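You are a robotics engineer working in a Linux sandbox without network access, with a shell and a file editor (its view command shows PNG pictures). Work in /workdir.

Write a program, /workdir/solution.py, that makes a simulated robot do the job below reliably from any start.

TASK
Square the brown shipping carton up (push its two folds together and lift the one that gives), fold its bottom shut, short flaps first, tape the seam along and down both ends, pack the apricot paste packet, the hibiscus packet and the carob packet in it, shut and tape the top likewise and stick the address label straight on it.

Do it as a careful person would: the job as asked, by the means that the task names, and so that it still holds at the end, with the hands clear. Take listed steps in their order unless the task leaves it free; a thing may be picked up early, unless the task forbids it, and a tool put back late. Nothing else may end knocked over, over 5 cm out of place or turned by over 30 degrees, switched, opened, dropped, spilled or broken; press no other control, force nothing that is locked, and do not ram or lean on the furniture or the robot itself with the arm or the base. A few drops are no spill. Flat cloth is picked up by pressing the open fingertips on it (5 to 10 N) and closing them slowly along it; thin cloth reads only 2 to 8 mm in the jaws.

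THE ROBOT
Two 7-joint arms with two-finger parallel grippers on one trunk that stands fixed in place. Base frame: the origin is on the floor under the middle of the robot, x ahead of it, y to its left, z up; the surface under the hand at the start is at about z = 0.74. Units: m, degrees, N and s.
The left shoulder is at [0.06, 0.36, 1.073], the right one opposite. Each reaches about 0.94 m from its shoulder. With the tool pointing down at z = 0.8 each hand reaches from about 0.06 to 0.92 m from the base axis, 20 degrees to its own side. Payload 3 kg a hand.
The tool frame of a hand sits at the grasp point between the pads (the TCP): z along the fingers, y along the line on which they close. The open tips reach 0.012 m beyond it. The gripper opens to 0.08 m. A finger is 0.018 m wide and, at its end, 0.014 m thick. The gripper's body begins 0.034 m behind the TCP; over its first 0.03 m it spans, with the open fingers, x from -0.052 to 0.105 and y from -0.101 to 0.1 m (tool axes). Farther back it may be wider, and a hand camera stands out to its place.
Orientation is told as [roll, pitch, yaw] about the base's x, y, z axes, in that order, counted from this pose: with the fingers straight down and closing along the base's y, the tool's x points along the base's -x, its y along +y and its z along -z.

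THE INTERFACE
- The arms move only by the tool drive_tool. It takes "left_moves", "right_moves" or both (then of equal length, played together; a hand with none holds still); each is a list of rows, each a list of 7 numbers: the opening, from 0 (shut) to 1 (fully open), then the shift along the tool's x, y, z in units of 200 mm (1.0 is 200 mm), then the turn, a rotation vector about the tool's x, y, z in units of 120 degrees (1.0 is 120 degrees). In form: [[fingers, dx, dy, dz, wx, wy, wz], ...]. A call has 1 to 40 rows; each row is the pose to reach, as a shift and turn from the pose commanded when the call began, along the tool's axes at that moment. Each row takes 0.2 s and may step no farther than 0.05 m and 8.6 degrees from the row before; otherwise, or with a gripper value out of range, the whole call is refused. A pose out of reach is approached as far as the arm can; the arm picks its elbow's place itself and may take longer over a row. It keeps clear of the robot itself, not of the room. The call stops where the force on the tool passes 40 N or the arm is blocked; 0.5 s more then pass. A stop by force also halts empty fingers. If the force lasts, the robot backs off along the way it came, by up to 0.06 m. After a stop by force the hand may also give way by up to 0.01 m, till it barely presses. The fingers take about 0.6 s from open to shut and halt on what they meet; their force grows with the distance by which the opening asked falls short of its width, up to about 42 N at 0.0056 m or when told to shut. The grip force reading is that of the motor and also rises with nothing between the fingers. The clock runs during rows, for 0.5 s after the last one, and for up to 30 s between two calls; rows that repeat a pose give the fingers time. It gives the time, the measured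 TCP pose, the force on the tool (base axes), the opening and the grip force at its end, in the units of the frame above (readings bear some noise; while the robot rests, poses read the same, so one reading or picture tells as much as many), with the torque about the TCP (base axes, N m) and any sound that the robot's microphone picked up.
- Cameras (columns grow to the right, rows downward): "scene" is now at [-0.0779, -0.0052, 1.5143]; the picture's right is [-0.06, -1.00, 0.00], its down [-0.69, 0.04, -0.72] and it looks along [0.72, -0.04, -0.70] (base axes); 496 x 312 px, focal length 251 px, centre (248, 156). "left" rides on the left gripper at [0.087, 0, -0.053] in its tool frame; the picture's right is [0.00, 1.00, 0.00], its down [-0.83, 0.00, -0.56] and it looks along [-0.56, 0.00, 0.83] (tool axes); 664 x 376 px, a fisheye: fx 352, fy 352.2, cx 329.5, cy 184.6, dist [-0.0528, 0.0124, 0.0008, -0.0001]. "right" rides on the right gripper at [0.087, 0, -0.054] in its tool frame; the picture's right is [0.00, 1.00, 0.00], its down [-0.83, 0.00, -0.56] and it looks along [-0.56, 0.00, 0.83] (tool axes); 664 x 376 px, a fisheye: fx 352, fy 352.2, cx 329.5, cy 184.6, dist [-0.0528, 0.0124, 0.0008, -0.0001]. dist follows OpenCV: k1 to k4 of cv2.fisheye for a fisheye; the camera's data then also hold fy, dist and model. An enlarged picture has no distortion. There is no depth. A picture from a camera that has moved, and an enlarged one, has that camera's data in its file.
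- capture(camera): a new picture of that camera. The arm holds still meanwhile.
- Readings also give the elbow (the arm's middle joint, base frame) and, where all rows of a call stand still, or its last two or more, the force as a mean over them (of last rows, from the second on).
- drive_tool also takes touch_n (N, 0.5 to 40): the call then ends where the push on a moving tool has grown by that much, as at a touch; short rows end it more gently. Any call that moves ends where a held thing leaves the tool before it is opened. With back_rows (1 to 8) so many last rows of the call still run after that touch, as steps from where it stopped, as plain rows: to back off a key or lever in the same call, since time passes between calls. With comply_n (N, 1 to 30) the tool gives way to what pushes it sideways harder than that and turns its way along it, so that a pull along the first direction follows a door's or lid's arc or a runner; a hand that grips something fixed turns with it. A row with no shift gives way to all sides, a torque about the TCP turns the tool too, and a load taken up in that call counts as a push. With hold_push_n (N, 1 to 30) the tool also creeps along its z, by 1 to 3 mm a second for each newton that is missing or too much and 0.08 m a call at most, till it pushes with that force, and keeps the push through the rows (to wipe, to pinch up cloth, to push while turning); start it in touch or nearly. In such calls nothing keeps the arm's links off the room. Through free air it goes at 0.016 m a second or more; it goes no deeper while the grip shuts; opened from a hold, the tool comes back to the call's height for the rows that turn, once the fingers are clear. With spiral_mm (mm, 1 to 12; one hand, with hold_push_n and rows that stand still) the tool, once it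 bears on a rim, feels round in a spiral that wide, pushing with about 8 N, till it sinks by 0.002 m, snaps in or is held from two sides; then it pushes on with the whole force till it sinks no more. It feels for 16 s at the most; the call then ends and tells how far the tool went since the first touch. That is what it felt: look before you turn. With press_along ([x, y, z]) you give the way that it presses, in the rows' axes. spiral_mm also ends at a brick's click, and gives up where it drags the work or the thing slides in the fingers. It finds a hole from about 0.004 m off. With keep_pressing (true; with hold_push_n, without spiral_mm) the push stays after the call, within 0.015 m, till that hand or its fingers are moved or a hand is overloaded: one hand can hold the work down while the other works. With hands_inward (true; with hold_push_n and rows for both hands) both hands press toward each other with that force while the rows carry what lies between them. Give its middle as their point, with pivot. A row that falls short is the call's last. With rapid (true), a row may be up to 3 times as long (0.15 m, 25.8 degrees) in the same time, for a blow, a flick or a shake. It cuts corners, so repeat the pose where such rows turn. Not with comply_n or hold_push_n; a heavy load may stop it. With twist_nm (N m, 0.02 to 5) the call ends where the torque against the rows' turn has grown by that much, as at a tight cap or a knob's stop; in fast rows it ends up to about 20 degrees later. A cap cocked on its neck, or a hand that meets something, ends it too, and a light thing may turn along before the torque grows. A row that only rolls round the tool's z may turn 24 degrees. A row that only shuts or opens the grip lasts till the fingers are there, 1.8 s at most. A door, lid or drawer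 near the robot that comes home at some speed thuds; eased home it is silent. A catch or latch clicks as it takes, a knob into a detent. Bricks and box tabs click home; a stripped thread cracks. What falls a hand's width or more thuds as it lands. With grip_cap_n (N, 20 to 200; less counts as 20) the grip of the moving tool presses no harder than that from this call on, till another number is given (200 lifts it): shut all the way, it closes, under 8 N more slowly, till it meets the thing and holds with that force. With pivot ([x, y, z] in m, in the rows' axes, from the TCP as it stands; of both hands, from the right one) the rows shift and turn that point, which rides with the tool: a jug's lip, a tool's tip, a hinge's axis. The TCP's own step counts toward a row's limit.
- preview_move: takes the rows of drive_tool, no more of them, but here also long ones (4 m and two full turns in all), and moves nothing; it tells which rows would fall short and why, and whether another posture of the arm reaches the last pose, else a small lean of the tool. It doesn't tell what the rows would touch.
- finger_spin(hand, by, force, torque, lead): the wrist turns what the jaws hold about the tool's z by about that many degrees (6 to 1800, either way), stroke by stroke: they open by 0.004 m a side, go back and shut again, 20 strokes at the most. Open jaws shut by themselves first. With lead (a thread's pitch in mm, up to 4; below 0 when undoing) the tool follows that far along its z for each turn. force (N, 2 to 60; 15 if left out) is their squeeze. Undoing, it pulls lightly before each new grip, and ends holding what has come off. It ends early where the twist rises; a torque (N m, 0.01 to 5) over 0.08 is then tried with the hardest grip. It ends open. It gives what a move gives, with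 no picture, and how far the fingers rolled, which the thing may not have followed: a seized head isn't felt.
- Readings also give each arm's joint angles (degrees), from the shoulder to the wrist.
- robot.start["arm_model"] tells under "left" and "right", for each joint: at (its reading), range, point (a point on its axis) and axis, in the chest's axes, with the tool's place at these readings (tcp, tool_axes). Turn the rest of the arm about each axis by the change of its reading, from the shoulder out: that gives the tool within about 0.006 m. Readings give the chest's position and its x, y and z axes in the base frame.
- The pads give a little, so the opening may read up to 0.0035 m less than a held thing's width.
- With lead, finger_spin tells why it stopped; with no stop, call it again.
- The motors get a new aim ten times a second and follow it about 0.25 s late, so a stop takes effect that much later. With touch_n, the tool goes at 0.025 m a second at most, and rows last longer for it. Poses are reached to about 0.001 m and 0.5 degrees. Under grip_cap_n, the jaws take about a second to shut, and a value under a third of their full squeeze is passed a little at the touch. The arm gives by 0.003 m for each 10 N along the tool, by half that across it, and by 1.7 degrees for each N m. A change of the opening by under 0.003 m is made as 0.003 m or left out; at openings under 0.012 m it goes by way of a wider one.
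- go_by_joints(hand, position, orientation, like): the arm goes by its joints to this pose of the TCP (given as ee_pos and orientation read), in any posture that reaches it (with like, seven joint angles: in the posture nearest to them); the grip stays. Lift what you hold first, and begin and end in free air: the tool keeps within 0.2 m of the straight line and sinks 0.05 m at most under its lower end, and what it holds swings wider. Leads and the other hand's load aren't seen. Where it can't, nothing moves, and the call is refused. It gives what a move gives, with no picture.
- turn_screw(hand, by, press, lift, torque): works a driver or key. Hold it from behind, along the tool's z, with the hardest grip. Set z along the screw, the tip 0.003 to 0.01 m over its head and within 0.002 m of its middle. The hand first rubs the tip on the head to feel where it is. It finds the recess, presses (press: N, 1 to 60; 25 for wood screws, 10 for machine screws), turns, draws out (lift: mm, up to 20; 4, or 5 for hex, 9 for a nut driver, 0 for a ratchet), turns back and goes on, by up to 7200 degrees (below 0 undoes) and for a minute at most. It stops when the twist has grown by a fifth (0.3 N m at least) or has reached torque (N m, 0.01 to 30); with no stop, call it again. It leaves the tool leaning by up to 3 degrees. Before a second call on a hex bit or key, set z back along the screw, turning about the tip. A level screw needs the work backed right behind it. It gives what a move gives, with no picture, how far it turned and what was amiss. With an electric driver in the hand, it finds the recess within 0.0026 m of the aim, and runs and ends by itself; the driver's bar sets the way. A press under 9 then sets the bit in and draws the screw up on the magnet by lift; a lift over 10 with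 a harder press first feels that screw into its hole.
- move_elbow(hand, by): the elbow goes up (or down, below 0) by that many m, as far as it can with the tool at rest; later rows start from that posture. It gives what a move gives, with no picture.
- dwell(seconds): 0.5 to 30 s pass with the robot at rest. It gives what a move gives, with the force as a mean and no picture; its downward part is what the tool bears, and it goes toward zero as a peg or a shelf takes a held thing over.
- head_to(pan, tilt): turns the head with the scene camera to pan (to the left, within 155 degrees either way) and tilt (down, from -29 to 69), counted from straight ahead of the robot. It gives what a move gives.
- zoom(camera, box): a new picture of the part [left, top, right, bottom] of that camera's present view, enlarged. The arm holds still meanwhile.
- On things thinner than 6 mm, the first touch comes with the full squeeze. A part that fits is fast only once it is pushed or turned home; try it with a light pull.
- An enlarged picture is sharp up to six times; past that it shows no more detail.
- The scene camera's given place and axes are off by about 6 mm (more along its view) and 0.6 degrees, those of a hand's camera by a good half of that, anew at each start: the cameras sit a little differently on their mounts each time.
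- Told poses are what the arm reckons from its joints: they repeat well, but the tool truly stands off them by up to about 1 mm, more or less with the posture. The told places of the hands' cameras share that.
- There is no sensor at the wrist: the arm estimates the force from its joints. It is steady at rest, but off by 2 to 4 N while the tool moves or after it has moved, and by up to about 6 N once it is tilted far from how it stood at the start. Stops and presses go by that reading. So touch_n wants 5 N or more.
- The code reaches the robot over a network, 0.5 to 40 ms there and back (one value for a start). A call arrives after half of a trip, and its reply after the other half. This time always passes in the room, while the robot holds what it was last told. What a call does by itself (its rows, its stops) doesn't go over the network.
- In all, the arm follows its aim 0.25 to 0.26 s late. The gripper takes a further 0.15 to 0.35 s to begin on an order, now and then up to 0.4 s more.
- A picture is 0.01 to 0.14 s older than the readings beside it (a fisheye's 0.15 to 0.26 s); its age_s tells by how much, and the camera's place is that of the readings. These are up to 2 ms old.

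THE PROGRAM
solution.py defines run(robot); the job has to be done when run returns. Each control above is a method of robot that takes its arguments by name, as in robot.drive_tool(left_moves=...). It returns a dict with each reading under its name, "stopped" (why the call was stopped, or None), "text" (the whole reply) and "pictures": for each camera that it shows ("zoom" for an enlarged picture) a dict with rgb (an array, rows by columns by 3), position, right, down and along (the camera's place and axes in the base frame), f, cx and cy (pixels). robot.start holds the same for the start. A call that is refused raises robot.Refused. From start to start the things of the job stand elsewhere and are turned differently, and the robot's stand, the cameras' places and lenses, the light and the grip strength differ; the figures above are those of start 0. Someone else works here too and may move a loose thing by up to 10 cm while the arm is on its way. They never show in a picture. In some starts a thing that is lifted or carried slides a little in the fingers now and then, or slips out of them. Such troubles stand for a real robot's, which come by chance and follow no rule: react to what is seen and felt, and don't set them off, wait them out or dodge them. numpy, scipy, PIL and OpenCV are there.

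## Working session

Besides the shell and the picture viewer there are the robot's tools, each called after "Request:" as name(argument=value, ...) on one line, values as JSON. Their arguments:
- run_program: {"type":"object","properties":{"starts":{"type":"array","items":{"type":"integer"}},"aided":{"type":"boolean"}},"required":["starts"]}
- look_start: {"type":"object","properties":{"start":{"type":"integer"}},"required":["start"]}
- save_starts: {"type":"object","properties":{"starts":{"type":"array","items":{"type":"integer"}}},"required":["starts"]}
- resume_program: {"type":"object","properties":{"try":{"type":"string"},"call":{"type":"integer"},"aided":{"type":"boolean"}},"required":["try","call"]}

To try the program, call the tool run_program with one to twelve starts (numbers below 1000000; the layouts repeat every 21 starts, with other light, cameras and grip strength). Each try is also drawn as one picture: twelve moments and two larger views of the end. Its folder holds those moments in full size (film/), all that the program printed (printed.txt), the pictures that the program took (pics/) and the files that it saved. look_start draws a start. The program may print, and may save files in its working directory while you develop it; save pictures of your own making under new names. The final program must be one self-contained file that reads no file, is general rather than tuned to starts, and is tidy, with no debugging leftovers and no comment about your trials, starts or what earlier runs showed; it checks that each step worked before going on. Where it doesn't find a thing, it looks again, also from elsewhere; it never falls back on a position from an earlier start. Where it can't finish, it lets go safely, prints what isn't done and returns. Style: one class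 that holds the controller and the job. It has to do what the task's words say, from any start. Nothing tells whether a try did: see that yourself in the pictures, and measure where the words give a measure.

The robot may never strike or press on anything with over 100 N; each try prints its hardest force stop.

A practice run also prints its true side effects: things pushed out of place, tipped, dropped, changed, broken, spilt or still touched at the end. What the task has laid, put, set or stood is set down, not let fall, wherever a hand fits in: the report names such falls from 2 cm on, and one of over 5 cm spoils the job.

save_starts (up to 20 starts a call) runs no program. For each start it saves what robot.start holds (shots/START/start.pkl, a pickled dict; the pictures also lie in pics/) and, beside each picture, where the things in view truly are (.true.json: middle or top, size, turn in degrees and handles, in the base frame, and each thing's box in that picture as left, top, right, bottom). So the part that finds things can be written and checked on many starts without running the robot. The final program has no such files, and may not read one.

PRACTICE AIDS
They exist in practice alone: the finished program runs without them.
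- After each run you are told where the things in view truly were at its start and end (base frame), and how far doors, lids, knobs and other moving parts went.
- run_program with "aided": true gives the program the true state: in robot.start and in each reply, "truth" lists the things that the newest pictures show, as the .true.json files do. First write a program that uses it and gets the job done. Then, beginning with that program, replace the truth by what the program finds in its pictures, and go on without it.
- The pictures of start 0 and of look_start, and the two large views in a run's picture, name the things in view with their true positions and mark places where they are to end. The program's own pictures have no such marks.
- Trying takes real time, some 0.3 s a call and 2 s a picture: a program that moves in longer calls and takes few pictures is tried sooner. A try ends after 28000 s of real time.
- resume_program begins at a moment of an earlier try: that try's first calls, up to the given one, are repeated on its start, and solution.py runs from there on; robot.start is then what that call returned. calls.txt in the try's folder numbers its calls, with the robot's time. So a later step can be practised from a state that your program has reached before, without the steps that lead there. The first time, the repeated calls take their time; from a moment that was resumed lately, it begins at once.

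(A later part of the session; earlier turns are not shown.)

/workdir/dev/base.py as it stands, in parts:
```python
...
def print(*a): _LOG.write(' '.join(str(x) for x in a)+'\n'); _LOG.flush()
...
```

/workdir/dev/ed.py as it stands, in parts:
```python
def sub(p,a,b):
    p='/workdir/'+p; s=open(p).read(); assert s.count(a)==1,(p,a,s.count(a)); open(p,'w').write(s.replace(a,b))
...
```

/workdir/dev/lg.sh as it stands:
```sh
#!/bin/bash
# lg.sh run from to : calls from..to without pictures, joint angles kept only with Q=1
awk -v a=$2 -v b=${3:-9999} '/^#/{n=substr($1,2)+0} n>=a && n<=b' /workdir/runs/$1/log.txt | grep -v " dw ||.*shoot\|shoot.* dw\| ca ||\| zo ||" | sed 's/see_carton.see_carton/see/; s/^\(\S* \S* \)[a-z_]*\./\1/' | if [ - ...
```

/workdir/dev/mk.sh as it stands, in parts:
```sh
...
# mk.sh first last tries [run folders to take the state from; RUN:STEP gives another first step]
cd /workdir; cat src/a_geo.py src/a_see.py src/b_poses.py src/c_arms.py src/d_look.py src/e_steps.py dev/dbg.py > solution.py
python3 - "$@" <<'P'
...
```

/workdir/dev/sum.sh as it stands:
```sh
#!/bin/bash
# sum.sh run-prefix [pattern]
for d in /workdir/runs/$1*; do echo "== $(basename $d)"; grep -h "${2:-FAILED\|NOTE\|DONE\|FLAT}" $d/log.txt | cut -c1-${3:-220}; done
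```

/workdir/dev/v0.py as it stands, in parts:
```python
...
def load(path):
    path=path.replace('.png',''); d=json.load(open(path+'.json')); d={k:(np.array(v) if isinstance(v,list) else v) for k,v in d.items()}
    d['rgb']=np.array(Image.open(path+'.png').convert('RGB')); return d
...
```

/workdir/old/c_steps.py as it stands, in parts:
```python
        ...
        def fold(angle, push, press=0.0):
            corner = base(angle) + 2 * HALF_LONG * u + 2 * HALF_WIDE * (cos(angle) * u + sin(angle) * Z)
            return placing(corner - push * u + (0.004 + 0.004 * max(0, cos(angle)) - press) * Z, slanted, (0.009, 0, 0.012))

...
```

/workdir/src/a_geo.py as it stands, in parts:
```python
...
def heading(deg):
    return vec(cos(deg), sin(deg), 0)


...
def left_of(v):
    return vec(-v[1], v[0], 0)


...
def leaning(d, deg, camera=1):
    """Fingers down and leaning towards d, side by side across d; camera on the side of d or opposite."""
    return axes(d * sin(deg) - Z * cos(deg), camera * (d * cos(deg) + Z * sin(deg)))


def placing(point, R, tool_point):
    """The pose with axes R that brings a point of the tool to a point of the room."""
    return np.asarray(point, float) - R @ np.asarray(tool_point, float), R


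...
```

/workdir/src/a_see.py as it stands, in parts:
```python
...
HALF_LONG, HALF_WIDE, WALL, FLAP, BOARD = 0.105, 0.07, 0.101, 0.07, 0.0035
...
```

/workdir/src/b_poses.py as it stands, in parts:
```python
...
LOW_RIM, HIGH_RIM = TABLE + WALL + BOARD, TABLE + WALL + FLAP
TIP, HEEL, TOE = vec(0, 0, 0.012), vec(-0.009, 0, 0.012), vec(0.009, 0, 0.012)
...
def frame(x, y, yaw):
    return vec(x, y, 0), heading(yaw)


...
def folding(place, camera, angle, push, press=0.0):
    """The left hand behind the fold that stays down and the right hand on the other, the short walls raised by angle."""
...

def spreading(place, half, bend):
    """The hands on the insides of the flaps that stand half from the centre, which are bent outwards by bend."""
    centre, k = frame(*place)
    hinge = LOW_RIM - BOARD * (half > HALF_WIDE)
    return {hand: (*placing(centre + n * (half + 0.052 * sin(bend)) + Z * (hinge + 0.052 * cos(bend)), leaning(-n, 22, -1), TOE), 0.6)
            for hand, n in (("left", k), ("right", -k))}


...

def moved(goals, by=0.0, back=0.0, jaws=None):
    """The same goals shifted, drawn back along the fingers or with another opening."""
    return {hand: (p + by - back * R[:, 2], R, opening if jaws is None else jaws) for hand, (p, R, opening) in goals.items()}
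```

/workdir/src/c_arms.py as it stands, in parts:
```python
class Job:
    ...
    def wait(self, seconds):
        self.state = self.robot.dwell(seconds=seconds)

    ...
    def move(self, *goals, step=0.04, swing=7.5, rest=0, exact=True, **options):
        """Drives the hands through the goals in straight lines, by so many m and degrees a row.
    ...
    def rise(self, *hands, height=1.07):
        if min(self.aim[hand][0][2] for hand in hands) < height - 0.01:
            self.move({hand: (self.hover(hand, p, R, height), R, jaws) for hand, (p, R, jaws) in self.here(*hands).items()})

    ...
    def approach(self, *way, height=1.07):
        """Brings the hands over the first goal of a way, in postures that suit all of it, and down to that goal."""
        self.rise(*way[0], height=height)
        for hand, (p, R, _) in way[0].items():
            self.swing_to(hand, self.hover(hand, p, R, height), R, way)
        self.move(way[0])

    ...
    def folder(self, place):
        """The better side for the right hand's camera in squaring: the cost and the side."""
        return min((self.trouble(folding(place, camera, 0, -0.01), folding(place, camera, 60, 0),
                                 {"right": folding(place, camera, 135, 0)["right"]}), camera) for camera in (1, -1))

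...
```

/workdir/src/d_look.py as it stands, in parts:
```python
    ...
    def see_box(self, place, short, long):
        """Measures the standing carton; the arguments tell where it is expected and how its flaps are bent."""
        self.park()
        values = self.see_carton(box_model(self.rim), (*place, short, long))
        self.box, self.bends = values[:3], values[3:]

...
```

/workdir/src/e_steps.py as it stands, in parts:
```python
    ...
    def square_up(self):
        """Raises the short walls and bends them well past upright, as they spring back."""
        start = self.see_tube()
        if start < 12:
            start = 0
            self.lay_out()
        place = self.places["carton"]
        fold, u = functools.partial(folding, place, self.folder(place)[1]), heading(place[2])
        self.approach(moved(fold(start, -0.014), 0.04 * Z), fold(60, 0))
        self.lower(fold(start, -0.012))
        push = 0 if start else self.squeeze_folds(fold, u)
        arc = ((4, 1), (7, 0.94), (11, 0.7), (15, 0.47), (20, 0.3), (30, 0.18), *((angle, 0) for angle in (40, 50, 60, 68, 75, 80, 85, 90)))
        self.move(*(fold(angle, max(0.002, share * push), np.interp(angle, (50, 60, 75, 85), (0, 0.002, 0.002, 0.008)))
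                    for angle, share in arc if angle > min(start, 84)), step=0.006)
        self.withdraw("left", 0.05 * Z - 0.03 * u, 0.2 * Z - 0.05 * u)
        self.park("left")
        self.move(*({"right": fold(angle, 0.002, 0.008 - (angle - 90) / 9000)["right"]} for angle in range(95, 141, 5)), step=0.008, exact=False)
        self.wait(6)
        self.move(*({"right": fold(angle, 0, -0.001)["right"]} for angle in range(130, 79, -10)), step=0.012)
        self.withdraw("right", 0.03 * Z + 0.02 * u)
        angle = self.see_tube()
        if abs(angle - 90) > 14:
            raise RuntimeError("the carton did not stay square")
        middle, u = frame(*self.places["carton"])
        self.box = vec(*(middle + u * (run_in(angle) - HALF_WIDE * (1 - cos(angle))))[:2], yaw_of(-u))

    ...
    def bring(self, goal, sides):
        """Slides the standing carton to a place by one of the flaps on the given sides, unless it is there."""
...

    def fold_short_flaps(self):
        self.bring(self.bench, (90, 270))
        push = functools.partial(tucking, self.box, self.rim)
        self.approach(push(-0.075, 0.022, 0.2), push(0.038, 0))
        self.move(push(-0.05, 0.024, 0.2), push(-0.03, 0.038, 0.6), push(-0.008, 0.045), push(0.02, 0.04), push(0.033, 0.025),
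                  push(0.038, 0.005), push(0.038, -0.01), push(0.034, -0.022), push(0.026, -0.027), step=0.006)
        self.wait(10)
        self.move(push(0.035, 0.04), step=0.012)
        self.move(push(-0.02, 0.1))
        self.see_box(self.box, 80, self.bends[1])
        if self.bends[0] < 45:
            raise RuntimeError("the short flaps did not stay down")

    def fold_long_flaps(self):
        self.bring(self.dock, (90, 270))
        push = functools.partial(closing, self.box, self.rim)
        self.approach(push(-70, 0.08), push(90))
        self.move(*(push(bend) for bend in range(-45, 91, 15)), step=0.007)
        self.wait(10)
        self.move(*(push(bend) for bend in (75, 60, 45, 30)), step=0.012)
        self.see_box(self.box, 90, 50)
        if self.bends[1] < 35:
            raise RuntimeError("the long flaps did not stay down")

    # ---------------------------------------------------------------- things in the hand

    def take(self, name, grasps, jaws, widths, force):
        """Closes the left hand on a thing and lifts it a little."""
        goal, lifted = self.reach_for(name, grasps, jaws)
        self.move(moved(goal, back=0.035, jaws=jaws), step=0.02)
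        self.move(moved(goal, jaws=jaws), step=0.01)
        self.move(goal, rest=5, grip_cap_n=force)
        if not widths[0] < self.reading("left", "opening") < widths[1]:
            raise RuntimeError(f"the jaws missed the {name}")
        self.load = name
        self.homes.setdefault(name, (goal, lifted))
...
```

```bash
cd /workdir && for r in runs/03[0-9]* runs/04[01]*; do n=$(cat $r/log.txt $r/printed.txt 2>/dev/null | grep -c "ltf=[78]"); echo $r $n; done; for r in runs/04[2-9]* runs/05[0-3]*; do echo $r; grep -h "fold_short_flaps.wait\|fold_long_flaps dr" $r/log.txt | sed 's/ T\[[^]]*\]//g; s/ q\[[^]]*\]//g' | cut -c1-200; done
```

```text
runs/030_start0 0
runs/031_start0 0
runs/032_start0 0
runs/033_start0 13
runs/034_start0 1
runs/035_start0 0
runs/036_start0 0
runs/037_start0 0
runs/038_start0 0
runs/039_start0 0
runs/040_start0 0
runs/041_start0 0
runs/042_start0
runs/042_start1
runs/042_start10
runs/042_start16
runs/042_start2
runs/042_start3
runs/042_start4
runs/042_start5
runs/042_start6
runs/042_start7
runs/042_start8
runs/042_start9
runs/043_start0
runs/043_start2
runs/043_start4
runs/043_start8
runs/044_start0
runs/044_start2
runs/044_start4
runs/045_start0
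#63 t151 fold_short_flaps.wait dw || lbf=144 lw=89 rbf=143 rw=89 C[610 -2 861] y-90 t90
#86 t199 fold_long_flaps dr | L[663 80 931] F[-1 4 5] o55.5 | R[682 35 933] F[2 -4 4] o55.9 || bbf=87 fbf=85 lbf=90 lw=88 rbf=90 rw=88 C[701 -8 861] y23 t90
#88 t212 fold_long_flaps dr | L[647 116 957] F[2 2 -2] o55.7 | R[696 -1 958] F[-0 0 -1] o56.1 || bbf=51 fbf=50 lbf=88 lw=88 rbf=88 rw=88 C[701 -10 861] y23 t90
runs/045_start2
runs/045_start4
runs/046_start0
#68 t151 fold_short_flaps.wait dw || lbf=143 lw=89 rbf=145 rw=89 C[611 0 861] y-90 t90
#91 t197 fold_long_flaps dr | L[685 50 932] F[2 2 3] o55.5 | R[705 8 933] F[1 -3 4] o56.1 || bbf=85 fbf=85 lbf=90 lw=87 rbf=90 rw=87 C[724 -38 861] y26 t90
#93 t209 fold_long_flaps dr | L[667 85 958] F[2 0 -3] o55.7 | R[722 -29 958] F[-1 -0 -0] o56.1 || bbf=50 fbf=50 ftf=2 lbf=89 lw=87 rbf=89 rw=87 C[725 -40 861] y26 t90
runs/046_start2
runs/046_start4
runs/047_start0
runs/047_start2
#85 t198 fold_short_flaps.wait dw || lbf=143 lw=87 rbf=142 rw=87 C[605 -45 861] y-76 t90
#107 t245 fold_long_flaps dr | L[683 36 933] F[-2 8 4] o55.9 | R[702 -9 932] F[1 -7 6] o56.2 || bbf=85 btf=2 fbf=86 lbf=90 lw=89 rbf=89 rw=89 C[718 -53 861] y22 t90
#109 t259 fold_long_flaps dr | L[667 72 958] F[-3 2 0] o55.9 | R[716 -46 959] F[0 -3 -1] o56.2 || bbf=50 fbf=51 lbf=88 lw=89 rbf=88 rw=89 C[718 -54 861] y22 t90
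runs/047_start4
runs/048_start0
#69 t158 fold_short_flaps.wait dw || lbf=141 lw=87 rbf=145 rw=87 C[611 -62 861] y-91 t90
#91 t202 fold_long_flaps dr | L[668 94 932] F[0 5 5] o55.9 | R[683 49 932] F[2 -6 5] o56.0 || bbf=86 fbf=85 lbf=90 lw=88 rbf=90 rw=88 C[699 7 861] y19 t90
#93 t215 fold_long_flaps dr | L[655 132 958] F[1 -1 -2] o56.0 | R[696 11 958] F[-0 1 -2] o56.1 || bbf=50 btf=2 fbf=50 lbf=88 lw=88 rbf=88 rw=88 C[697 8 861] y20 t90
runs/048_start2
#95 t218 fold_short_flaps.wait dw || lbf=144 lw=87 rbf=142 rw=87 C[605 -46 861] y-77 t90
#117 t264 fold_long_flaps dr | L[684 36 933] F[-2 6 5] o55.9 | R[702 -8 932] F[0 -5 5] o56.2 || bbf=85 fbf=87 lbf=90 lw=88 rbf=89 rw=88 C[718 -55 861] y23 t90
#119 t276 fold_long_flaps dr | L[667 73 958] F[-2 2 -1] o55.9 | R[716 -44 958] F[0 -1 0] o56.2 || bbf=50 fbf=51 lbf=88 lw=88 rbf=88 rw=88 C[718 -55 861] y23 t90
runs/048_start4
runs/049_start0
runs/050_start0
runs/051_start0
runs/052_start0
runs/053_start0
#69 t156 fold_short_flaps.wait dw || lbf=141 lw=88 rbf=145 rw=88 C[610 -60 861] y-91 t90
#92 t199 fold_long_flaps dr | L[683 63 933] F[0 6 4] o55.9 | R[700 19 933] F[2 -4 4] o55.9 || bbf=85 fbf=84 lbf=90 lw=88 rbf=90 rw=88 C[669 108 861] y-158 t90
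#94 t211 fold_long_flaps dr | L[667 100 959] F[3 1 -1] o56.0 | R[715 -18 959] F[-0 1 -1] o56.1 || bbf=50 fbf=50 lbf=88 lw=88 rbf=88 rw=88 C[668 107 861] y-158 t90
runs/053_start2
#96 t219 fold_short_flaps.wait dw || lbf=142 lw=87 rbf=145 rw=87 C[603 -41 861] y-76 t90
#118 t266 fold_long_flaps dr | L[685 37 933] F[-2 5 4] o55.9 | R[702 -10 932] F[2 -6 6] o56.2 || bbf=85 btf=2 fbf=86 lbf=90 lw=88 rbf=90 rw=88 C[717 -53 861] y23 t90
#120 t279 fold_long_flaps dr | L[668 73 959] F[-0 -0 -2] o55.9 | R[717 -46 958] F[1 -3 -1] o56.2 || bbf=50 btf=2 fbf=51 lbf=88 lw=88 rbf=88 rw=88 C[717 -53 861] y23 t90
runs/053_start4
#91 t209 fold_short_flaps.wait dw || lbf=143 lw=88 rbf=146 rw=88 C[518 346 861] y-90 t90
#113 t251 fold_long_flaps dr | L[583 364 934] F[-1 4 5] o56.3 | R[593 316 934] F[2 -6 4] o55.4 || bbf=85 fbf=84 lbf=90 lw=88 rbf=90 rw=88 C[575 409 861] y-170 t90
#115 t264 fold_long_flaps dr | L[576 402 959] F[-0 -1 -3] o56.3 | R[599 277 958] F[1 -1 -2] o55.8 || bbf=50 fbf=49 lbf=89 lw=87 rbf=89 rw=87 C[575 409 861] y-170 t90
```

```bash
cd /workdir && grep -h "ltf=" runs/033_start0/log.txt runs/033_start0/printed.txt | cut -c1-260 | head -30; grep -h "lbf=8" runs/053_start0/log.txt | sed 's/ T\[[^]]*\]//g; s/ q\[[^]]*\]//g' | head -3 | cut -c1-200;  sed -n 1,60p runs/060_start0/calls.txt | tail -3; python3 - <<'P'
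import pickle
d=pickle.load(open('/workdir/runs/060_start0/shot303.pkl','rb'))
for k,v in d['T'].items():
    if 'packet' in k or k=='C' or 'top' in k: print(k,v)
P
```

```text
#298 short t=523 | L [702 99 810] F[1 -6 1] | R [681 -148 810] F[1 3 2] | bbf=90 fbf=90 ftf=-39 lbf=90 ltf=138 lw=88 rbf=90 rtf=140 rw=88 C[765 -27 792] y-95 t90
#299 held t=534 | L [702 99 810] F[1 -5 1] | R [681 -148 810] F[0 3 2] | bbf=90 fbf=90 ftf=-39 lbf=90 ltf=138 lw=88 rbf=90 rtf=142 rw=88 C[765 -27 792] y-95 t90
#303 short done t=536 | L [708 149 936] F[1 0 0] | R [676 -197 935] F[0 1 -1] | bbf=90 btf=-39 ftf=-39 lbf=90 ltf=83 lw=88 rbf=90 rtf=85 rw=88 C[765 -27 792] y-95 t90
#312 pinched t=554 | L [586 -11 887] F[0 -1 -1] | R [480 -360 1124] F[-1 -1 -1] | bbf=90 btf=-38 ftf=-39 lbf=90 ltf=83 lw=88 rbf=90 rtf=85 rw=88 C[765 -27 792] y-95 t90
#317 slid t=561 | L [618 102 934] F[1 -0 -1] | R [480 -359 1123] F[-1 -0 -1] | bbf=90 btf=-38 ftf=-39 lbf=90 ltf=83 lw=88 rbf=90 rtf=85 rw=88 C[713 -94 792] y-154 t90
#327 long t=582 | L [672 -8 865] F[0 5 5] | R [692 -50 867] F[1 -4 4] | bbf=90 btf=83 fbf=90 ftf=81 lbf=90 ltf=89 lw=89 rtf=89 rw=89 C[711 -91 792] y-154 t90
#328 held t=592 | L [672 -8 865] F[0 5 4] | R [692 -49 867] F[1 -4 4] | bbf=90 btf=84 fbf=90 ftf=82 lbf=90 ltf=89 lw=89 rtf=89 rw=89 C[711 -91 792] y-154 t90
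#332 long done t=596 | L [631 73 971] F[2 2 -0] | R [730 -130 971] F[-1 0 -1] | bbf=90 btf=49 fbf=90 ftf=47 lbf=90 ltf=87 lw=89 rtf=87 rw=89 C[710 -91 792] y-154 t90
#339 gun t=611 | L [880 359 776] F[-1 1 -1] op24.1 T[-0.07 0.18 -0.09] q[2 73 -1 48 -11 51 -82] e[39 35 109] | bbf=90 btf=49 lbf=90 ltf=87 lw=89 C[710 -91 792] y-154 t90
#352 hold [-140.4  -60.7] t=634 | L [448 -130 951] F[3 2 -3] | R [725 -3 862] F[-1 2 9] | bbf=90 btf=87 fbf=90 ftf=87 lbf=90 ltf=90 lw=89 rbf=90 rtf=90 C[711 -91 792] y-154 t90
#353 wall [-115.4  -58. ] t=637 | L [470 -119 954] F[2 1 -2] | R [725 -3 862] F[-1 2 8] | bbf=90 btf=88 fbf=90 ftf=88 lbf=90 ltf=90 lw=89 rbf=90 rtf=90 C[710 -91 792] y-154 t90
#354 top [-78.6   9.1] t=645 | L [504 -104 1021] F[3 3 -1] | R [725 -3 861] F[-1 2 8] | bbf=90 btf=88 fbf=90 ftf=88 lbf=90 ltf=90 lw=89 rbf=90 rtf=90 C[710 -91 792] y-154 t90
#356 free [-78.7   9.1] t=648 | L [504 -104 1021] F[2 2 -2] | R [790 -140 936] F[-0 -1 -1] | bbf=90 btf=51 fbf=90 ftf=42 lbf=90 ltf=87 lw=89 rtf=87 rw=89 C[715 -115 792] y-162 t90
#359 rolled [97.9  8. ] t=671 | L [879 79 1008] F[4 1 -2] | R [790 -140 936] F[-1 -1 -0] | bbf=90 btf=51 fbf=90 ftf=42 lbf=90 ltf=87 lw=89 rtf=87 rw=89 C[715 -115 792] y-162 t90
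#364 straddle [97.5  8.4] t=680 | L [879 78 1008] F[2 1 -1] | R [630 -50 861] F[-4 -2 13] | bbf=90 btf=74 fbf=90 ftf=85 lbf=90 ltf=89 rbf=90 rtf=89 rw=89 C[715 -115 792] y-162 t90
#365 down [117.2 -57.9] t=687 | L [896 87 942] F[3 1 0] | R [630 -50 861] F[-3 -2 12] | bbf=90 btf=74 fbf=90 ftf=86 lbf=90 ltf=89 rbf=90 rtf=89 rw=89 C[715 -115 792] y-162 t90
#366 cut [117.1 -58.5] t=689 | L [860 70 968] F[4 4 -3] | R [630 -50 861] F[-2 -1 12] | bbf=90 btf=74 fbf=90 ftf=86 lbf=90 ltf=89 rbf=90 rtf=89 rw=89 C[715 -115 792] y-162 t90
#380 gun down t=714 | L [885 356 809] F[-2 -0 4] op0.0 T[-0.31 0.16 -0.12] q[0 70 3 49 -15 52 -80] e[38 35 111] | bbf=90 btf=51 lbf=90 ltf=87 lw=89 C[714 -115 792] y-162 t90
#70 t158 fold_short_flaps dr | L[688 53 942] F[-1 -1 0] o80.0 | R[678 -184 943] F[0 -1 -1] o80.0 || lbf=85 lw=88 rbf=87 rw=88 C[610 -61 861] y-91 t90
#71 t159 fold_short_flaps dr | L[690 108 1002] F[1 -0 -0] o80.0 | R[675 -238 1003] F[0 1 -1] o80.0 || lbf=85 lw=88 rbf=87 rw=88 C[610 -61 861] y-91 t90
#72 t160 fold_short_flaps.see_box.park.rise dr | L[690 109 1070] F[2 -1 -2] o80.0 | R[675 -239 1070] F[0 -0 -2] o80.0 || lbf=85 lw=88 rbf=87 rw=88 C[610 -61 861] y-91 t90
58 124.5 s drive_tool
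59 126.2 s drive_tool
60 128.1 s go_by_joints
C {'name': 'brown shipping carton', 'centre': [0.76, -0.07, 0.792], 'size': [0.21, 0.101, 0.004], 'yaw': -94.0, 'tilt': 90, 'foot_top_z': [0.742, 0.843]}
apricot paste packet {'name': 'apricot paste packet', 'centre': [0.69, -0.135, 0.762], 'size': [0.112, 0.052, 0.03], 'yaw': -4.0, 'tilt': 0, 'foot_top_z': [0.747, 0.777]}
hibiscus packet {'name': 'hibiscus packet', 'centre': [0.686, -0.079, 0.765], 'size': [0.1, 0.052, 0.04], 'yaw': 176.0, 'tilt': 4, 'foot_top_z': [0.744, 0.787]}
carob packet {'name': 'carob packet', 'centre': [0.692, -0.004, 0.765], 'size': [0.09, 0.05, 0.036], 'yaw': 178.0, 'tilt': 0, 'foot_top_z': [0.747, 0.783]}
C right top flap {'name': 'brown shipping carton right top flap', 'centre': [0.681, -0.202, 0.863], 'handles': [[0.681, -0.223, 0.881]], 'moves': 'turns', 'axis': [-1.0, 0.02, 0.0], 'pivot': [0.682, -0.175, 0.839], 'now': -48.7, 'shut_open': [90.0, 0.0]}
C front top flap {'name': 'brown shipping carton front top flap', 'centre': [0.787, -0.072, 0.867], 'handles': [[0.807, -0.073, 0.885]], 'moves': 'turns', 'axis': [-0.07, -1.0, 0.0], 'pivot': [0.76, -0.07, 0.843], 'now': -48.5, 'shut_open': [90.0, 0.0]}
C back top flap {'name': 'brown shipping carton back top flap', 'centre': [0.59, -0.065, 0.866], 'handles': [[0.569, -0.064, 0.884]], 'moves': 'turns', 'axis': [0.07, 1.0, 0.0], 'pivot': [0.617, -0.067, 0.843], 'now': -49.5, 'shut_open': [90.0, 0.0]}
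C left top flap {'name': 'brown shipping carton left top flap', 'centre': [0.696, 0.065, 0.862], 'handles': [[0.696, 0.086, 0.88]], 'moves': 'turns', 'axis': [1.0, -0.02, 0.0], 'pivot': [0.695, 0.038, 0.839], 'now': -49.3, 'shut_open': [90.0, 0.0]}
packet tray {'name': 'packet tray', 'centre': [0.729, 0.356, 0.746], 'size': [0.27, 0.15, 0.012], 'yaw': -91.0, 'tilt': 0, 'foot_top_z': [0.74, 0.752]}
```

```bash
cd /workdir && cat dev/ed.py && python3 - <<'P'
exec(open('dev/ed.py').read())
sub('src/c_arms.py','''        self.rise(*way[0], height=height)
        for hand, (p, R, _) in way[0].items():
''','''        self.rise(*way[0], height=height)
        self.move({hand: (*self.aim[hand][:2], jaws) for hand, (_, _, jaws) in way[0].items()})
        for hand, (p, R, _) in way[0].items():
''')
sub('src/b_poses.py','''def spreading(''','''def holding(place):
    """The right hand's fingertips on both short flaps of the packed carton, close to its own long flap."""
    centre, t = frame(*place)
    return {"right": (*placing(centre + left_of(t) * (0.028 - HALF_WIDE) + Z * (LOW_RIM - 0.006), leaning(left_of(t), 12, -1), TIP), 1.0)}


def spreading(''')
sub('src/b_poses.py','''def moved(goals''','''def only(hand, goals):
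    return {hand: goals[hand]}


def moved(goals''')
s=open('src/e_steps.py').read()
a=s.index('    def fold_short_flaps'); b=s.index('    # ---------------------------------------------------------------- things in the hand')
s=s[:a]+'''    def fold_short_flaps(self):
        self.bring(self.bench, (90, 270))
        push = functools.partial(tucking, self.box, self.rim)
        self.approach(push(-0.075, 0.022, 0.2), push(0.038, 0))
        self.move(push(-0.05, 0.024, 0.2), push(-0.03, 0.038, 0.6), push(-0.008, 0.045), push(0.02, 0.04), push(0.033, 0.025),
                  push(0.038, 0.005), push(0.038, -0.01), push(0.034, -0.022), push(0.026 - 0.003 * (self.rim == HIGH_RIM), -0.027), step=0.006)
        self.wait(10)
        self.move(push(0.035, 0.04), step=0.012)
        self.move(push(-0.02, 0.1))
        self.see_box(self.box, 80, self.bends[1])
        if self.bends[0] < 45:
            raise RuntimeError("the short flaps did not stay down")

    def fold_long_flaps(self):
        """A short flap that stands up a little would jam the long ones, so where there is room one hand holds it down at first."""
        self.bring(self.dock, (90, 270))
        push, hold, bends = functools.partial(closing, self.box, self.rim), holding(self.box), range(-45, 91, 15)
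        outside = push(-70, 0.08)
        if self.bends[1] < -30:
            self.approach({**outside, **moved(hold, 0.07 * Z)}, {**push(60), **hold}, outside, push(90))
            self.move(hold, step=0.008)
            self.move(*(only("left", push(bend)) for bend in bends[:-2]), step=0.007)
            self.move(moved(hold, 0.065 * Z - 0.03 * heading(self.box[2] + 90)), moved(only("right", outside), 0.05 * Z), only("right", outside), step=0.02)
            self.move(*(only("right", push(bend)) for bend in bends[:-2]), step=0.007)
            bends = bends[-2:]
        else:
            self.approach(outside, push(90))
        self.move(*(push(bend) for bend in bends), step=0.007)
        self.wait(10)
        self.move(*(push(bend) for bend in (75, 60, 45, 30)), step=0.012)
        self.see_box(self.box, 90, 50)
        if self.bends[1] < 35:
            raise RuntimeError("the long flaps did not stay down")

'''+s[b:]
s=s.replace('''{"right": fold(angle, 0.002, 0.008 - (angle - 90) / 9000)["right"]}''','''only("right", fold(angle, 0.002, 0.008 - (angle - 90) / 9000))''').replace('''{"right": fold(angle, 0, -0.001)["right"]}''','''only("right", fold(angle, 0, -0.001))''')
open('src/e_steps.py','w').write(s)
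sub('src/c_arms.py','''{"right": folding(place, camera, 135, 0)["right"]}''','''only("right", folding(place, camera, 135, 0))''')
P
dev/mk.sh 15 99 2 060_start0 061_start4
```

```text
def sub(p,a,b):
    p='/workdir/'+p; s=open(p).read(); assert s.count(a)==1,(p,a,s.count(a)); open(p,'w').write(s.replace(a,b))
def redef(p,name,new):
    """replace a def (method or function) by new text"""
    import re
    p='/workdir/'+p; s=open(p).read(); m=re.search(r'^( *)def %s\(.*?(?=^\n+(?:\1)?\S|\Z)'%name,s,re.S|re.M)
    L=s.split('\n'); i=s[:m.start()].count('\n'); ind=len(m.group(1)); j=i+1
    while j<len(L) and (not L[j].strip() or len(L[j])-len(L[j].lstrip())>ind): j+=1
    while not L[j-1].strip(): j-=1
    open(p,'w').write('\n'.join(L[:i]+(new.strip('\n').split('\n') if new else [])+L[j+(not new):]))
060_start0 resume at call 314
061_start4 resume at call 332
```

Request:
resume_program(try="060_start0", call=314, aided=true)

```text
start 0: the program ran to its end; ended at 976 s after 175 calls; force stops 0; side effects: none; picture: runs/062_start0/film.png
truly, at the start (base frame, m): brown shipping carton middle [0.688, 0.038, 0.742], turned -85.0 degrees; apricot paste packet middle [0.73, 0.441, 0.759], turned -1.0 degrees; brown shipping carton inside top [0.643, 0.034, 0.813], turned -85.0 degrees; hibiscus packet middle [0.729, 0.356, 0.764], turned -1.0 degrees; carob packet middle [0.727, 0.271, 0.762], turned -1.0 degrees; address label middle [0.637, -0.451, 0.815], turned -73.0 degrees; brown shipping carton back wall middle [0.7, -0.102, 0.751], turned to 178.0 degrees (shut 90.0, open 0.0); brown shipping carton back bottom flap middle [0.614, -0.109, 0.751], turned to 0.0 degrees (shut 90.0, open 0.0); brown shipping carton back top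 flap middle [0.786, -0.094, 0.751], turned to 0.0 degrees (shut 90.0, open 0.0); packet tray middle [0.729, 0.356, 0.746], turned -91.0 degrees; brown shipping carton front bottom flap middle [0.602, 0.03, 0.742], turned to 0.0 degrees (shut 90.0, open 0.0); brown shipping carton left wall middle [0.685, 0.073, 0.748], turned to 2.0 degrees (shut 90.0, open 0.0); brown shipping carton front top flap middle [0.774, 0.045, 0.742], turned to 0.0 degrees (shut 90.0, open 0.0); brown shipping carton left bottom flap middle [0.603, 0.066, 0.748], turned to 0.0 degrees (shut 90.0, open 0.0); label feeder middle [0.662, -0.443, 0.777], turned -73.0 degrees; brown shipping carton left top flap middle [0.767, 0.08, 0.748], turned to 0.0 degrees (shut 90.0, open 0.0)
truly, at the end (base frame, m): brown shipping carton middle [0.653, 0.104, 0.792], turned 20.0 degrees; address label middle [0.682, 0.009, 0.845], turned -71.0 degrees; brown shipping carton front top flap middle [0.665, 0.071, 0.843], turned to 90.1 degrees (shut 90.0, open 0.0); brown shipping carton left top flap middle [0.611, 0.014, 0.839], turned to 89.9 degrees (shut 90.0, open 0.0); label feeder middle [0.662, -0.443, 0.777], turned -73.0 degrees; brown shipping carton left wall middle [0.578, 0.001, 0.792], turned to 88.5 degrees (shut 90.0, open 0.0); brown shipping carton back top flap middle [0.692, 0.004, 0.843], turned to 90.3 degrees (shut 90.0, open 0.0)
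truly, parts that move: brown shipping carton back wall turns from 90 (shut) to 0 (open) degrees: 178 at the start, 91.4 to 178 on the way, 91.5 at the end; brown shipping carton back bottom flap turns from 90 (shut) to 0 (open) degrees: 0 at the start, 0 to 90 on the way, 90 at the end; brown shipping carton back top flap turns from 90 (shut) to 0 (open) degrees: 0 at the start, -52.9 to 90.4 on the way, 90.3 at the end; brown shipping carton front bottom flap turns from 90 (shut) to 0 (open) degrees: 0 at the start, 0 to 90.2 on the way, 90 at the end; brown shipping carton left wall turns from 90 (shut) to 0 (open) degrees: 2 at the start, 2 to 88.6 on the way, 88.5 at the end; brown shipping carton front top flap turns from 90 (shut) to 0 (open) degrees: 0 at the start, -48.6 to 90.3 on the way, 90.1 at the end; brown shipping carton left bottom flap turns from 90 (shut) to 0 (open) degrees: 0 at the start, 0 to 89.9 on the way, 89.7 at the end; brown shipping carton left top flap turns from 90 (shut) to 0 (open) degrees: 0 at the start, -49.4 to 140.9 on the way, 89.9 at the end
Could not tape the top: stopped in row 9 (left hand): the held thing left the tool; the commanded pose is now the measured one
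The carton is packed, taped and labelled.
```

Request:
resume_program(try="061_start4", call=332, aided=true)

```text
start 4: the program ran to its end; ended at 771 s after 37 calls; force stops 0; side effects: none; picture: runs/063_start4/film.png
truly, at the start (base frame, m): brown shipping carton middle [0.562, 0.435, 0.742], turned -45.0 degrees; apricot paste packet middle [0.277, 0.714, 0.759], turned 42.0 degrees; brown shipping carton inside top [0.53, 0.404, 0.813], turned -45.0 degrees; hibiscus packet middle [0.334, 0.651, 0.764], turned 42.0 degrees; carob packet middle [0.391, 0.588, 0.762], turned 42.0 degrees; address label middle [0.824, 0.167, 0.815], turned -58.0 degrees; brown shipping carton left bottom flap middle [0.479, 0.402, 0.748], turned to 0.0 degrees (shut 90.0, open 0.0); packet tray middle [0.334, 0.651, 0.746], turned -48.0 degrees; brown shipping carton left wall middle [0.537, 0.46, 0.748], turned to 2.0 degrees (shut 90.0, open 0.0); brown shipping carton front bottom flap middle [0.501, 0.374, 0.742], turned to 0.0 degrees (shut 90.0, open 0.0); brown shipping carton left top flap middle [0.595, 0.519, 0.748], turned to 0.0 degrees (shut 90.0, open 0.0); brown shipping carton front top flap middle [0.623, 0.497, 0.742], turned to 0.0 degrees (shut 90.0, open 0.0); red tape gun middle [0.459, 0.831, 0.769], turned -59.0 degrees; brown shipping carton back bottom flap middle [0.6, 0.275, 0.751], turned to 0.0 degrees (shut 90.0, open 0.0); brown shipping carton right bottom flap middle [0.628, 0.253, 0.744], turned to -0.0 degrees (shut 90.0, open 0.0); brown shipping carton back wall middle [0.661, 0.337, 0.751], turned to 178.0 degrees (shut 90.0, open 0.0)
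truly, at the end (base frame, m): brown shipping carton middle [0.605, 0.272, 0.792], turned -170.0 degrees; apricot paste packet middle [0.529, 0.322, 0.762], turned 102.0 degrees; brown shipping carton inside top [0.592, 0.343, 0.748], turned -170.0 degrees; hibiscus packet middle [0.585, 0.332, 0.765], turned 99.0 degrees; carob packet middle [0.655, 0.348, 0.765], turned 100.0 degrees; address label middle [0.824, 0.167, 0.815], turned -58.0 degrees; brown shipping carton back top flap middle [0.568, 0.437, 0.868], turned to -45.5 degrees (shut 90.0, open 0.0); brown shipping carton front top flap middle [0.61, 0.246, 0.866], turned to -49.1 degrees (shut 90.0, open 0.0); brown shipping carton right top flap middle [0.518, 0.331, 0.839], turned to 90.3 degrees (shut 90.0, open 0.0); brown shipping carton back wall middle [0.573, 0.412, 0.792], turned to 92.7 degrees (shut 90.0, open 0.0); brown shipping carton left top flap middle [0.66, 0.354, 0.846], turned to 79.0 degrees (shut 90.0, open 0.0); brown shipping carton right wall middle [0.484, 0.323, 0.792], turned to 87.3 degrees (shut 90.0, open 0.0); brown shipping carton back bottom flap middle [0.579, 0.377, 0.742], turned to 90.0 degrees (shut 90.0, open 0.0); brown shipping carton left wall middle [0.694, 0.362, 0.792], turned to 87.3 degrees (shut 90.0, open 0.0); brown shipping carton front bottom flap middle [0.598, 0.307, 0.742], turned to 90.0 degrees (shut 90.0, open 0.0); brown shipping carton right bottom flap middle [0.518, 0.331, 0.745], turned to 89.7 degrees (shut 90.0, open 0.0)
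truly, parts that move: brown shipping carton left bottom flap turns from 90 (shut) to 0 (open) degrees: 0 at the start, 0 to 89.9 on the way, 89.7 at the end; brown shipping carton left wall turns from 90 (shut) to 0 (open) degrees: 2 at the start, 2 to 87.3 on the way, 87.3 at the end; brown shipping carton front bottom flap turns from 90 (shut) to 0 (open) degrees: 0 at the start, 0 to 90.2 on the way, 90 at the end; brown shipping carton left top flap turns from 90 (shut) to 0 (open) degrees: 0 at the start, -49.5 to 131.9 on the way, 79 at the end; brown shipping carton front top flap turns from 90 (shut) to 0 (open) degrees: 0 at the start, -49.2 to 0 on the way, -49.1 at the end; brown shipping carton back bottom flap turns from 90 (shut) to 0 (open) degrees: 0 at the start, 0 to 90 on the way, 90 at the end; brown shipping carton right bottom flap turns from 90 (shut) to 0 (open) degrees: -0 at the start, -0 to 89.9 on the way, 89.7 at the end; brown shipping carton back wall turns from 90 (shut) to 0 (open) degrees: 178 at the start, 92.7 to 178 on the way, 92.7 at the end
Could not fold the top's long flaps: the left hand fell short of its goal
GAVE UP 15 fold the top's long flaps the left hand fell short of its goal
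```

```bash
cd /workdir && dev/lg.sh 062_start0 330 345 | grep -v "swing_to\|rise" | cut -c1-200; dev/sum.sh 062; echo; Q=1 dev/lg.sh 063_start4 345 372 | cut -c1-170
```

```text
   SEE model 0.53 [675 39] [20 123 -49] err [1.2 -0.8 -2.0]
#331 t673 attempt.fold_long_flaps.approach dr | L[466 251 1123] F[-0 0 1] o56.0 | R[473 -288 1123] F[-1 -0 -1] o80.0 || btf=-50 ftf=-48 ltf=85 lw=87 rtf=79 C[647 106 792] y22 t90
#336 t682 attempt.fold_long_flaps.approach dr | L[621 189 873] F[-0 1 -1] o56.0 | R[691 -2 920] F[-1 -1 -0] o80.0 || bbf=90 btf=-50 fbf=90 ftf=-48 lbf=90 ltf=85 lw=87 rbf=90 rtf=79 rw=87 C[647 106 792
#337 t685 attempt.fold_long_flaps dr | R[691 -2 850] F[-1 -0 2] o80.0 || bbf=90 btf=-50 fbf=90 ftf=-48 lbf=90 ltf=95 lw=87 rbf=90 rtf=94 rw=87 C[647 106 792] y22 t90
#338 t691 attempt.fold_long_flaps dr | L[666 69 889] F[-2 6 0] o56.0 || bbf=90 btf=-45 fbf=90 ftf=46 lbf=90 ltf=94 lw=87 rbf=90 rtf=94 rw=87 C[654 92 797] y21 t92
#339 t694 attempt.fold_long_flaps dr | R[730 -112 872] F[-0 -1 -1] o56.0 || bbf=90 btf=-43 fbf=90 ftf=40 lbf=90 ltf=88 lw=87 rbf=90 rtf=83 rw=87 C[656 85 792] y21 t90
#340 t699 attempt.fold_long_flaps dr | R[688 8 887] F[1 -6 1] o56.0 || bbf=90 btf=57 fbf=90 ftf=53 lbf=90 ltf=88 lw=89 rbf=90 rtf=88 rw=89 C[653 104 792] y20 t90
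#341 t700 attempt.fold_long_flaps dr | L[668 59 866] F[1 0 7] o55.9 | R[684 17 866] F[0 -4 5] o55.9 || bbf=90 btf=83 fbf=90 ftf=81 lbf=90 ltf=89 lw=89 rbf=90 rtf=89 rw=89 C[653 104 792] y20 t90
#342 t710 attempt.fold_long_flaps.wait dw || bbf=90 btf=84 fbf=90 ftf=82 lbf=90 ltf=89 lw=89 rbf=90 rtf=89 rw=89 C[653 104 792] y20 t90
#343 t713 attempt.fold_long_flaps dr | L[654 98 893] F[1 -0 -2] o56.0 | R[697 -21 891] F[-1 -1 -1] o56.0 || bbf=90 btf=47 fbf=90 ftf=46 lbf=90 ltf=88 lw=89 rbf=90 rtf=88 rw=89 C[653 104 792] y20 t90
== 062_start0
   NOTE 359 ['stopped in row 9 (left hand): the held thing left the tool; the commanded pose is now the measured one']
FAILED 16 RuntimeError('stopped in row 9 (left hand): the held thing left the tool; the commanded pose is now the measured one') | move:607 < take:1115 < tape:1173 < f:1427
   NOTE 399 ['heard: rip']
   NOTE 400 ['heard: rip, rip']
   NOTE 402 ['heard: rip']
   NOTE 403 ['heard: rip, rip']
   NOTE 406 ['heard: rip']
   NOTE 407 ['heard: rip, rip']
   NOTE 408 ['heard: rip']
   NOTE 409 ['heard: rip, rip']
   NOTE 412 ['heard: rip']
   NOTE 414 ['heard: rip, rip']
   NOTE 429 ['heard: rip']
   NOTE 435 ['heard: rip, rip']
   NOTE 437 ['heard: snap']
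DONE t=976

#345 t728 attempt.fold_long_flaps.bring.see_box.park.rise dr | L[556 493 1070] F[-2 -2 -1] o40.1 q[-82 5 53 119 40 79 -34] || bbf=90 btf=-46 ftf=-49 lbf=90 ltf=79 lw=87 r
#346 t730 attempt.fold_long_flaps.bring.see_box.park.swing_to go | L[477 553 1070] F[1 -1 -0] o40.1 q[-53 -10 22 127 18 74 -11] || bbf=90 btf=-46 ftf=-49 ltf=79 rbf=90 rt
#347 t731 attempt.fold_long_flaps.bring.see_box.park.swing_to go | L[404 601 1123] F[-1 0 -0] o40.1 q[-29 -24 -5 136 -2 69 12] || btf=-46 rtf=90 rw=87 C[605 272 792] y-17
   SEE model 0.61 [588 340] [10 97 -48] err [-4.4 -2.6 0.3]
#349 t733 attempt.fold_long_flaps.approach dr | L[404 601 1123] F[-1 0 0] o56.3 q[-29 -24 -5 136 -2 69 12] | R[357 -63 1123] F[0 1 -1] o80.1 q[35 -25 9 136 4 68 -3] || bt
#350 t737 attempt.fold_long_flaps.approach.swing_to go | L[559 498 1070] F[0 -1 -1] o56.3 q[3 2 -31 119 38 76 -122] || bbf=90 btf=-46 ftf=-49 lbf=90 ltf=79 lw=87 rbf=90 r
#351 t738 attempt.fold_long_flaps.approach.swing_to go | R[505 87 1144] F[0 -1 -2] o80.1 q[48 11 -8 95 16 72 -32] || bbf=90 btf=-46 ftf=-49 lbf=90 ltf=79 lw=87 rbf=90 rtf
#352 t740 attempt.fold_long_flaps.approach.swing_to go | R[558 250 1070] F[1 -1 -0] o80.1 q[59 46 -20 53 25 76 -59] || bbf=90 btf=-46 fbf=90 ftf=-49 ltf=79 lw=87 rbf=90 r
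#353 t742 attempt.fold_long_flaps.approach dr | L[560 498 912] F[-1 -1 -1] o56.3 q[0 17 -28 124 50 65 -139] | R[585 282 960] F[-0 0 -0] o80.1 q[52 70 -14 27 23 78 -56] ||
   NOTE 353 ['right hand out of reach, approached as far as the arm can: row 4 (row 4: the arm is stretched; short by 0.011 m and 0.0 degrees)']
FAILED 15 RuntimeError('the left hand fell short of its goal') | move:607 < approach:684 < fold_long_flaps:1088 < f:1427
#354 t745 attempt.back_off.back_off.wait dw || bbf=90 btf=-46 fbf=90 ftf=-49 ltf=79 lw=87 rbf=90 rtf=90 rw=87 C[605 272 792] y-170 t90
#355 t746 attempt.back_off.back_off dr | R[584 280 979] F[1 -1 -2] o80.1 q[51 68 -11 25 20 79 -55] || bbf=90 btf=-46 fbf=90 ftf=-49 ltf=79 lw=87 rbf=90 rtf=90 rw=87 C[605
#356 t747 attempt.back_off.back_off dr | L[560 498 912] F[-1 -1 -1] o56.3 q[1 17 -28 124 50 65 -139] || bbf=90 btf=-46 fbf=90 ftf=-49 ltf=79 lw=87 rbf=90 rtf=90 rw=87 C[6
#357 t748 attempt.back_off.back_off dr | L[556 517 936] F[-0 -1 -3] o56.3 q[-1 15 -29 123 47 68 -137] || bbf=90 btf=-46 fbf=90 ftf=-49 ltf=79 lw=87 rbf=90 rtf=90 rw=87 C[
#358 t750 attempt.back_off.back_off dr | R[584 281 980] F[1 -2 -1] o80.1 q[51 68 -11 26 20 79 -55] || bbf=90 btf=-46 fbf=90 ftf=-49 ltf=79 lw=87 rbf=90 rtf=90 rw=87 C[605
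#359 t751 attempt.back_off.back_off dr | R[584 276 1001] F[1 -1 0] o80.1 q[49 65 -4 28 13 79 -54] || bbf=90 btf=-46 fbf=90 ftf=-49 ltf=79 lw=87 rbf=90 rtf=90 rw=87 C[605 
   NOTE 359 ['right hand out of reach, approached as far as the arm can: row 4 (row 4: the arm is stretched; short by 0.008 m and 0.0 degrees)']
#360 t753 attempt.back_off.back_off.park.rise dr | L[556 517 1070] F[-0 -0 -3] o56.3 q[-0 3 -30 118 38 78 -124] | R[559 246 1070] F[-0 0 -2] o80.1 q[52 44 -7 56 15 73 -56
#361 t756 attempt.back_off.back_off.park.swing_to go | L[404 600 1123] F[1 1 -1] o56.3 q[-28 -24 -6 136 -3 69 12] || bbf=90 btf=-46 fbf=90 ftf=-49 ltf=79 lw=87 rbf=90 rtf
#362 t758 attempt.back_off.back_off.park.swing_to go | R[488 99 1148] F[1 -0 -1] o80.1 q[46 9 -1 96 10 71 -30] || btf=-46 ftf=-49 ltf=79 rtf=90 rw=87 C[605 272 792] y-170
#363 t760 attempt.back_off.back_off.park.swing_to go | R[357 -63 1123] F[1 -0 -1] o80.1 q[37 -25 7 136 3 68 -3] || btf=-46 rtf=90 rw=87 C[605 272 792] y-170 t90
STEP 15 fold the top's long flaps at call 363 t=760
   SEE model 0.62 [588 340] [10 110 -48] err [-4.9 -3.0 0.3]
#365 t761 attempt.fold_long_flaps.approach dr | L[404 601 1123] F[0 1 -0] o56.3 q[-28 -24 -6 136 -3 69 12] | R[357 -63 1123] F[0 0 -0] o80.1 q[37 -25 7 136 3 68 -3] || bt
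#366 t765 attempt.fold_long_flaps.approach.swing_to go | L[559 498 1070] F[-1 -0 -2] o56.3 q[11 2 -39 119 38 76 -123] || bbf=90 btf=-46 ftf=-49 lbf=90 ltf=79 lw=87 rbf=90
#367 t767 attempt.fold_long_flaps.approach.swing_to go | R[482 107 1149] F[-0 0 -1] o80.1 q[39 10 7 95 6 71 -28] || bbf=90 btf=-46 ftf=-49 lbf=90 ltf=79 lw=87 rbf=90 rtf=
#368 t769 attempt.fold_long_flaps.approach.swing_to go | R[558 249 1070] F[1 0 -1] o80.1 q[48 45 0 54 9 74 -54] || bbf=90 btf=-46 fbf=90 ftf=-49 ltf=79 lw=87 rbf=90 rtf=9
#369 t771 attempt.fold_long_flaps.approach dr | L[559 499 912] F[-0 -0 -0] o56.3 q[8 18 -35 124 52 67 -140] | R[585 283 960] F[-0 0 -0] o80.1 q[48 71 2 23 7 78 -53] || bb
   NOTE 369 ['right hand out of reach, approached as far as the arm can: row 4 (row 4: the arm is stretched; short by 0.011 m and 0.0 degrees)']
FAILED 15 RuntimeError('the left hand fell short of its goal') | move:607 < approach:684 < fold_long_flaps:1088 < f:1427
```

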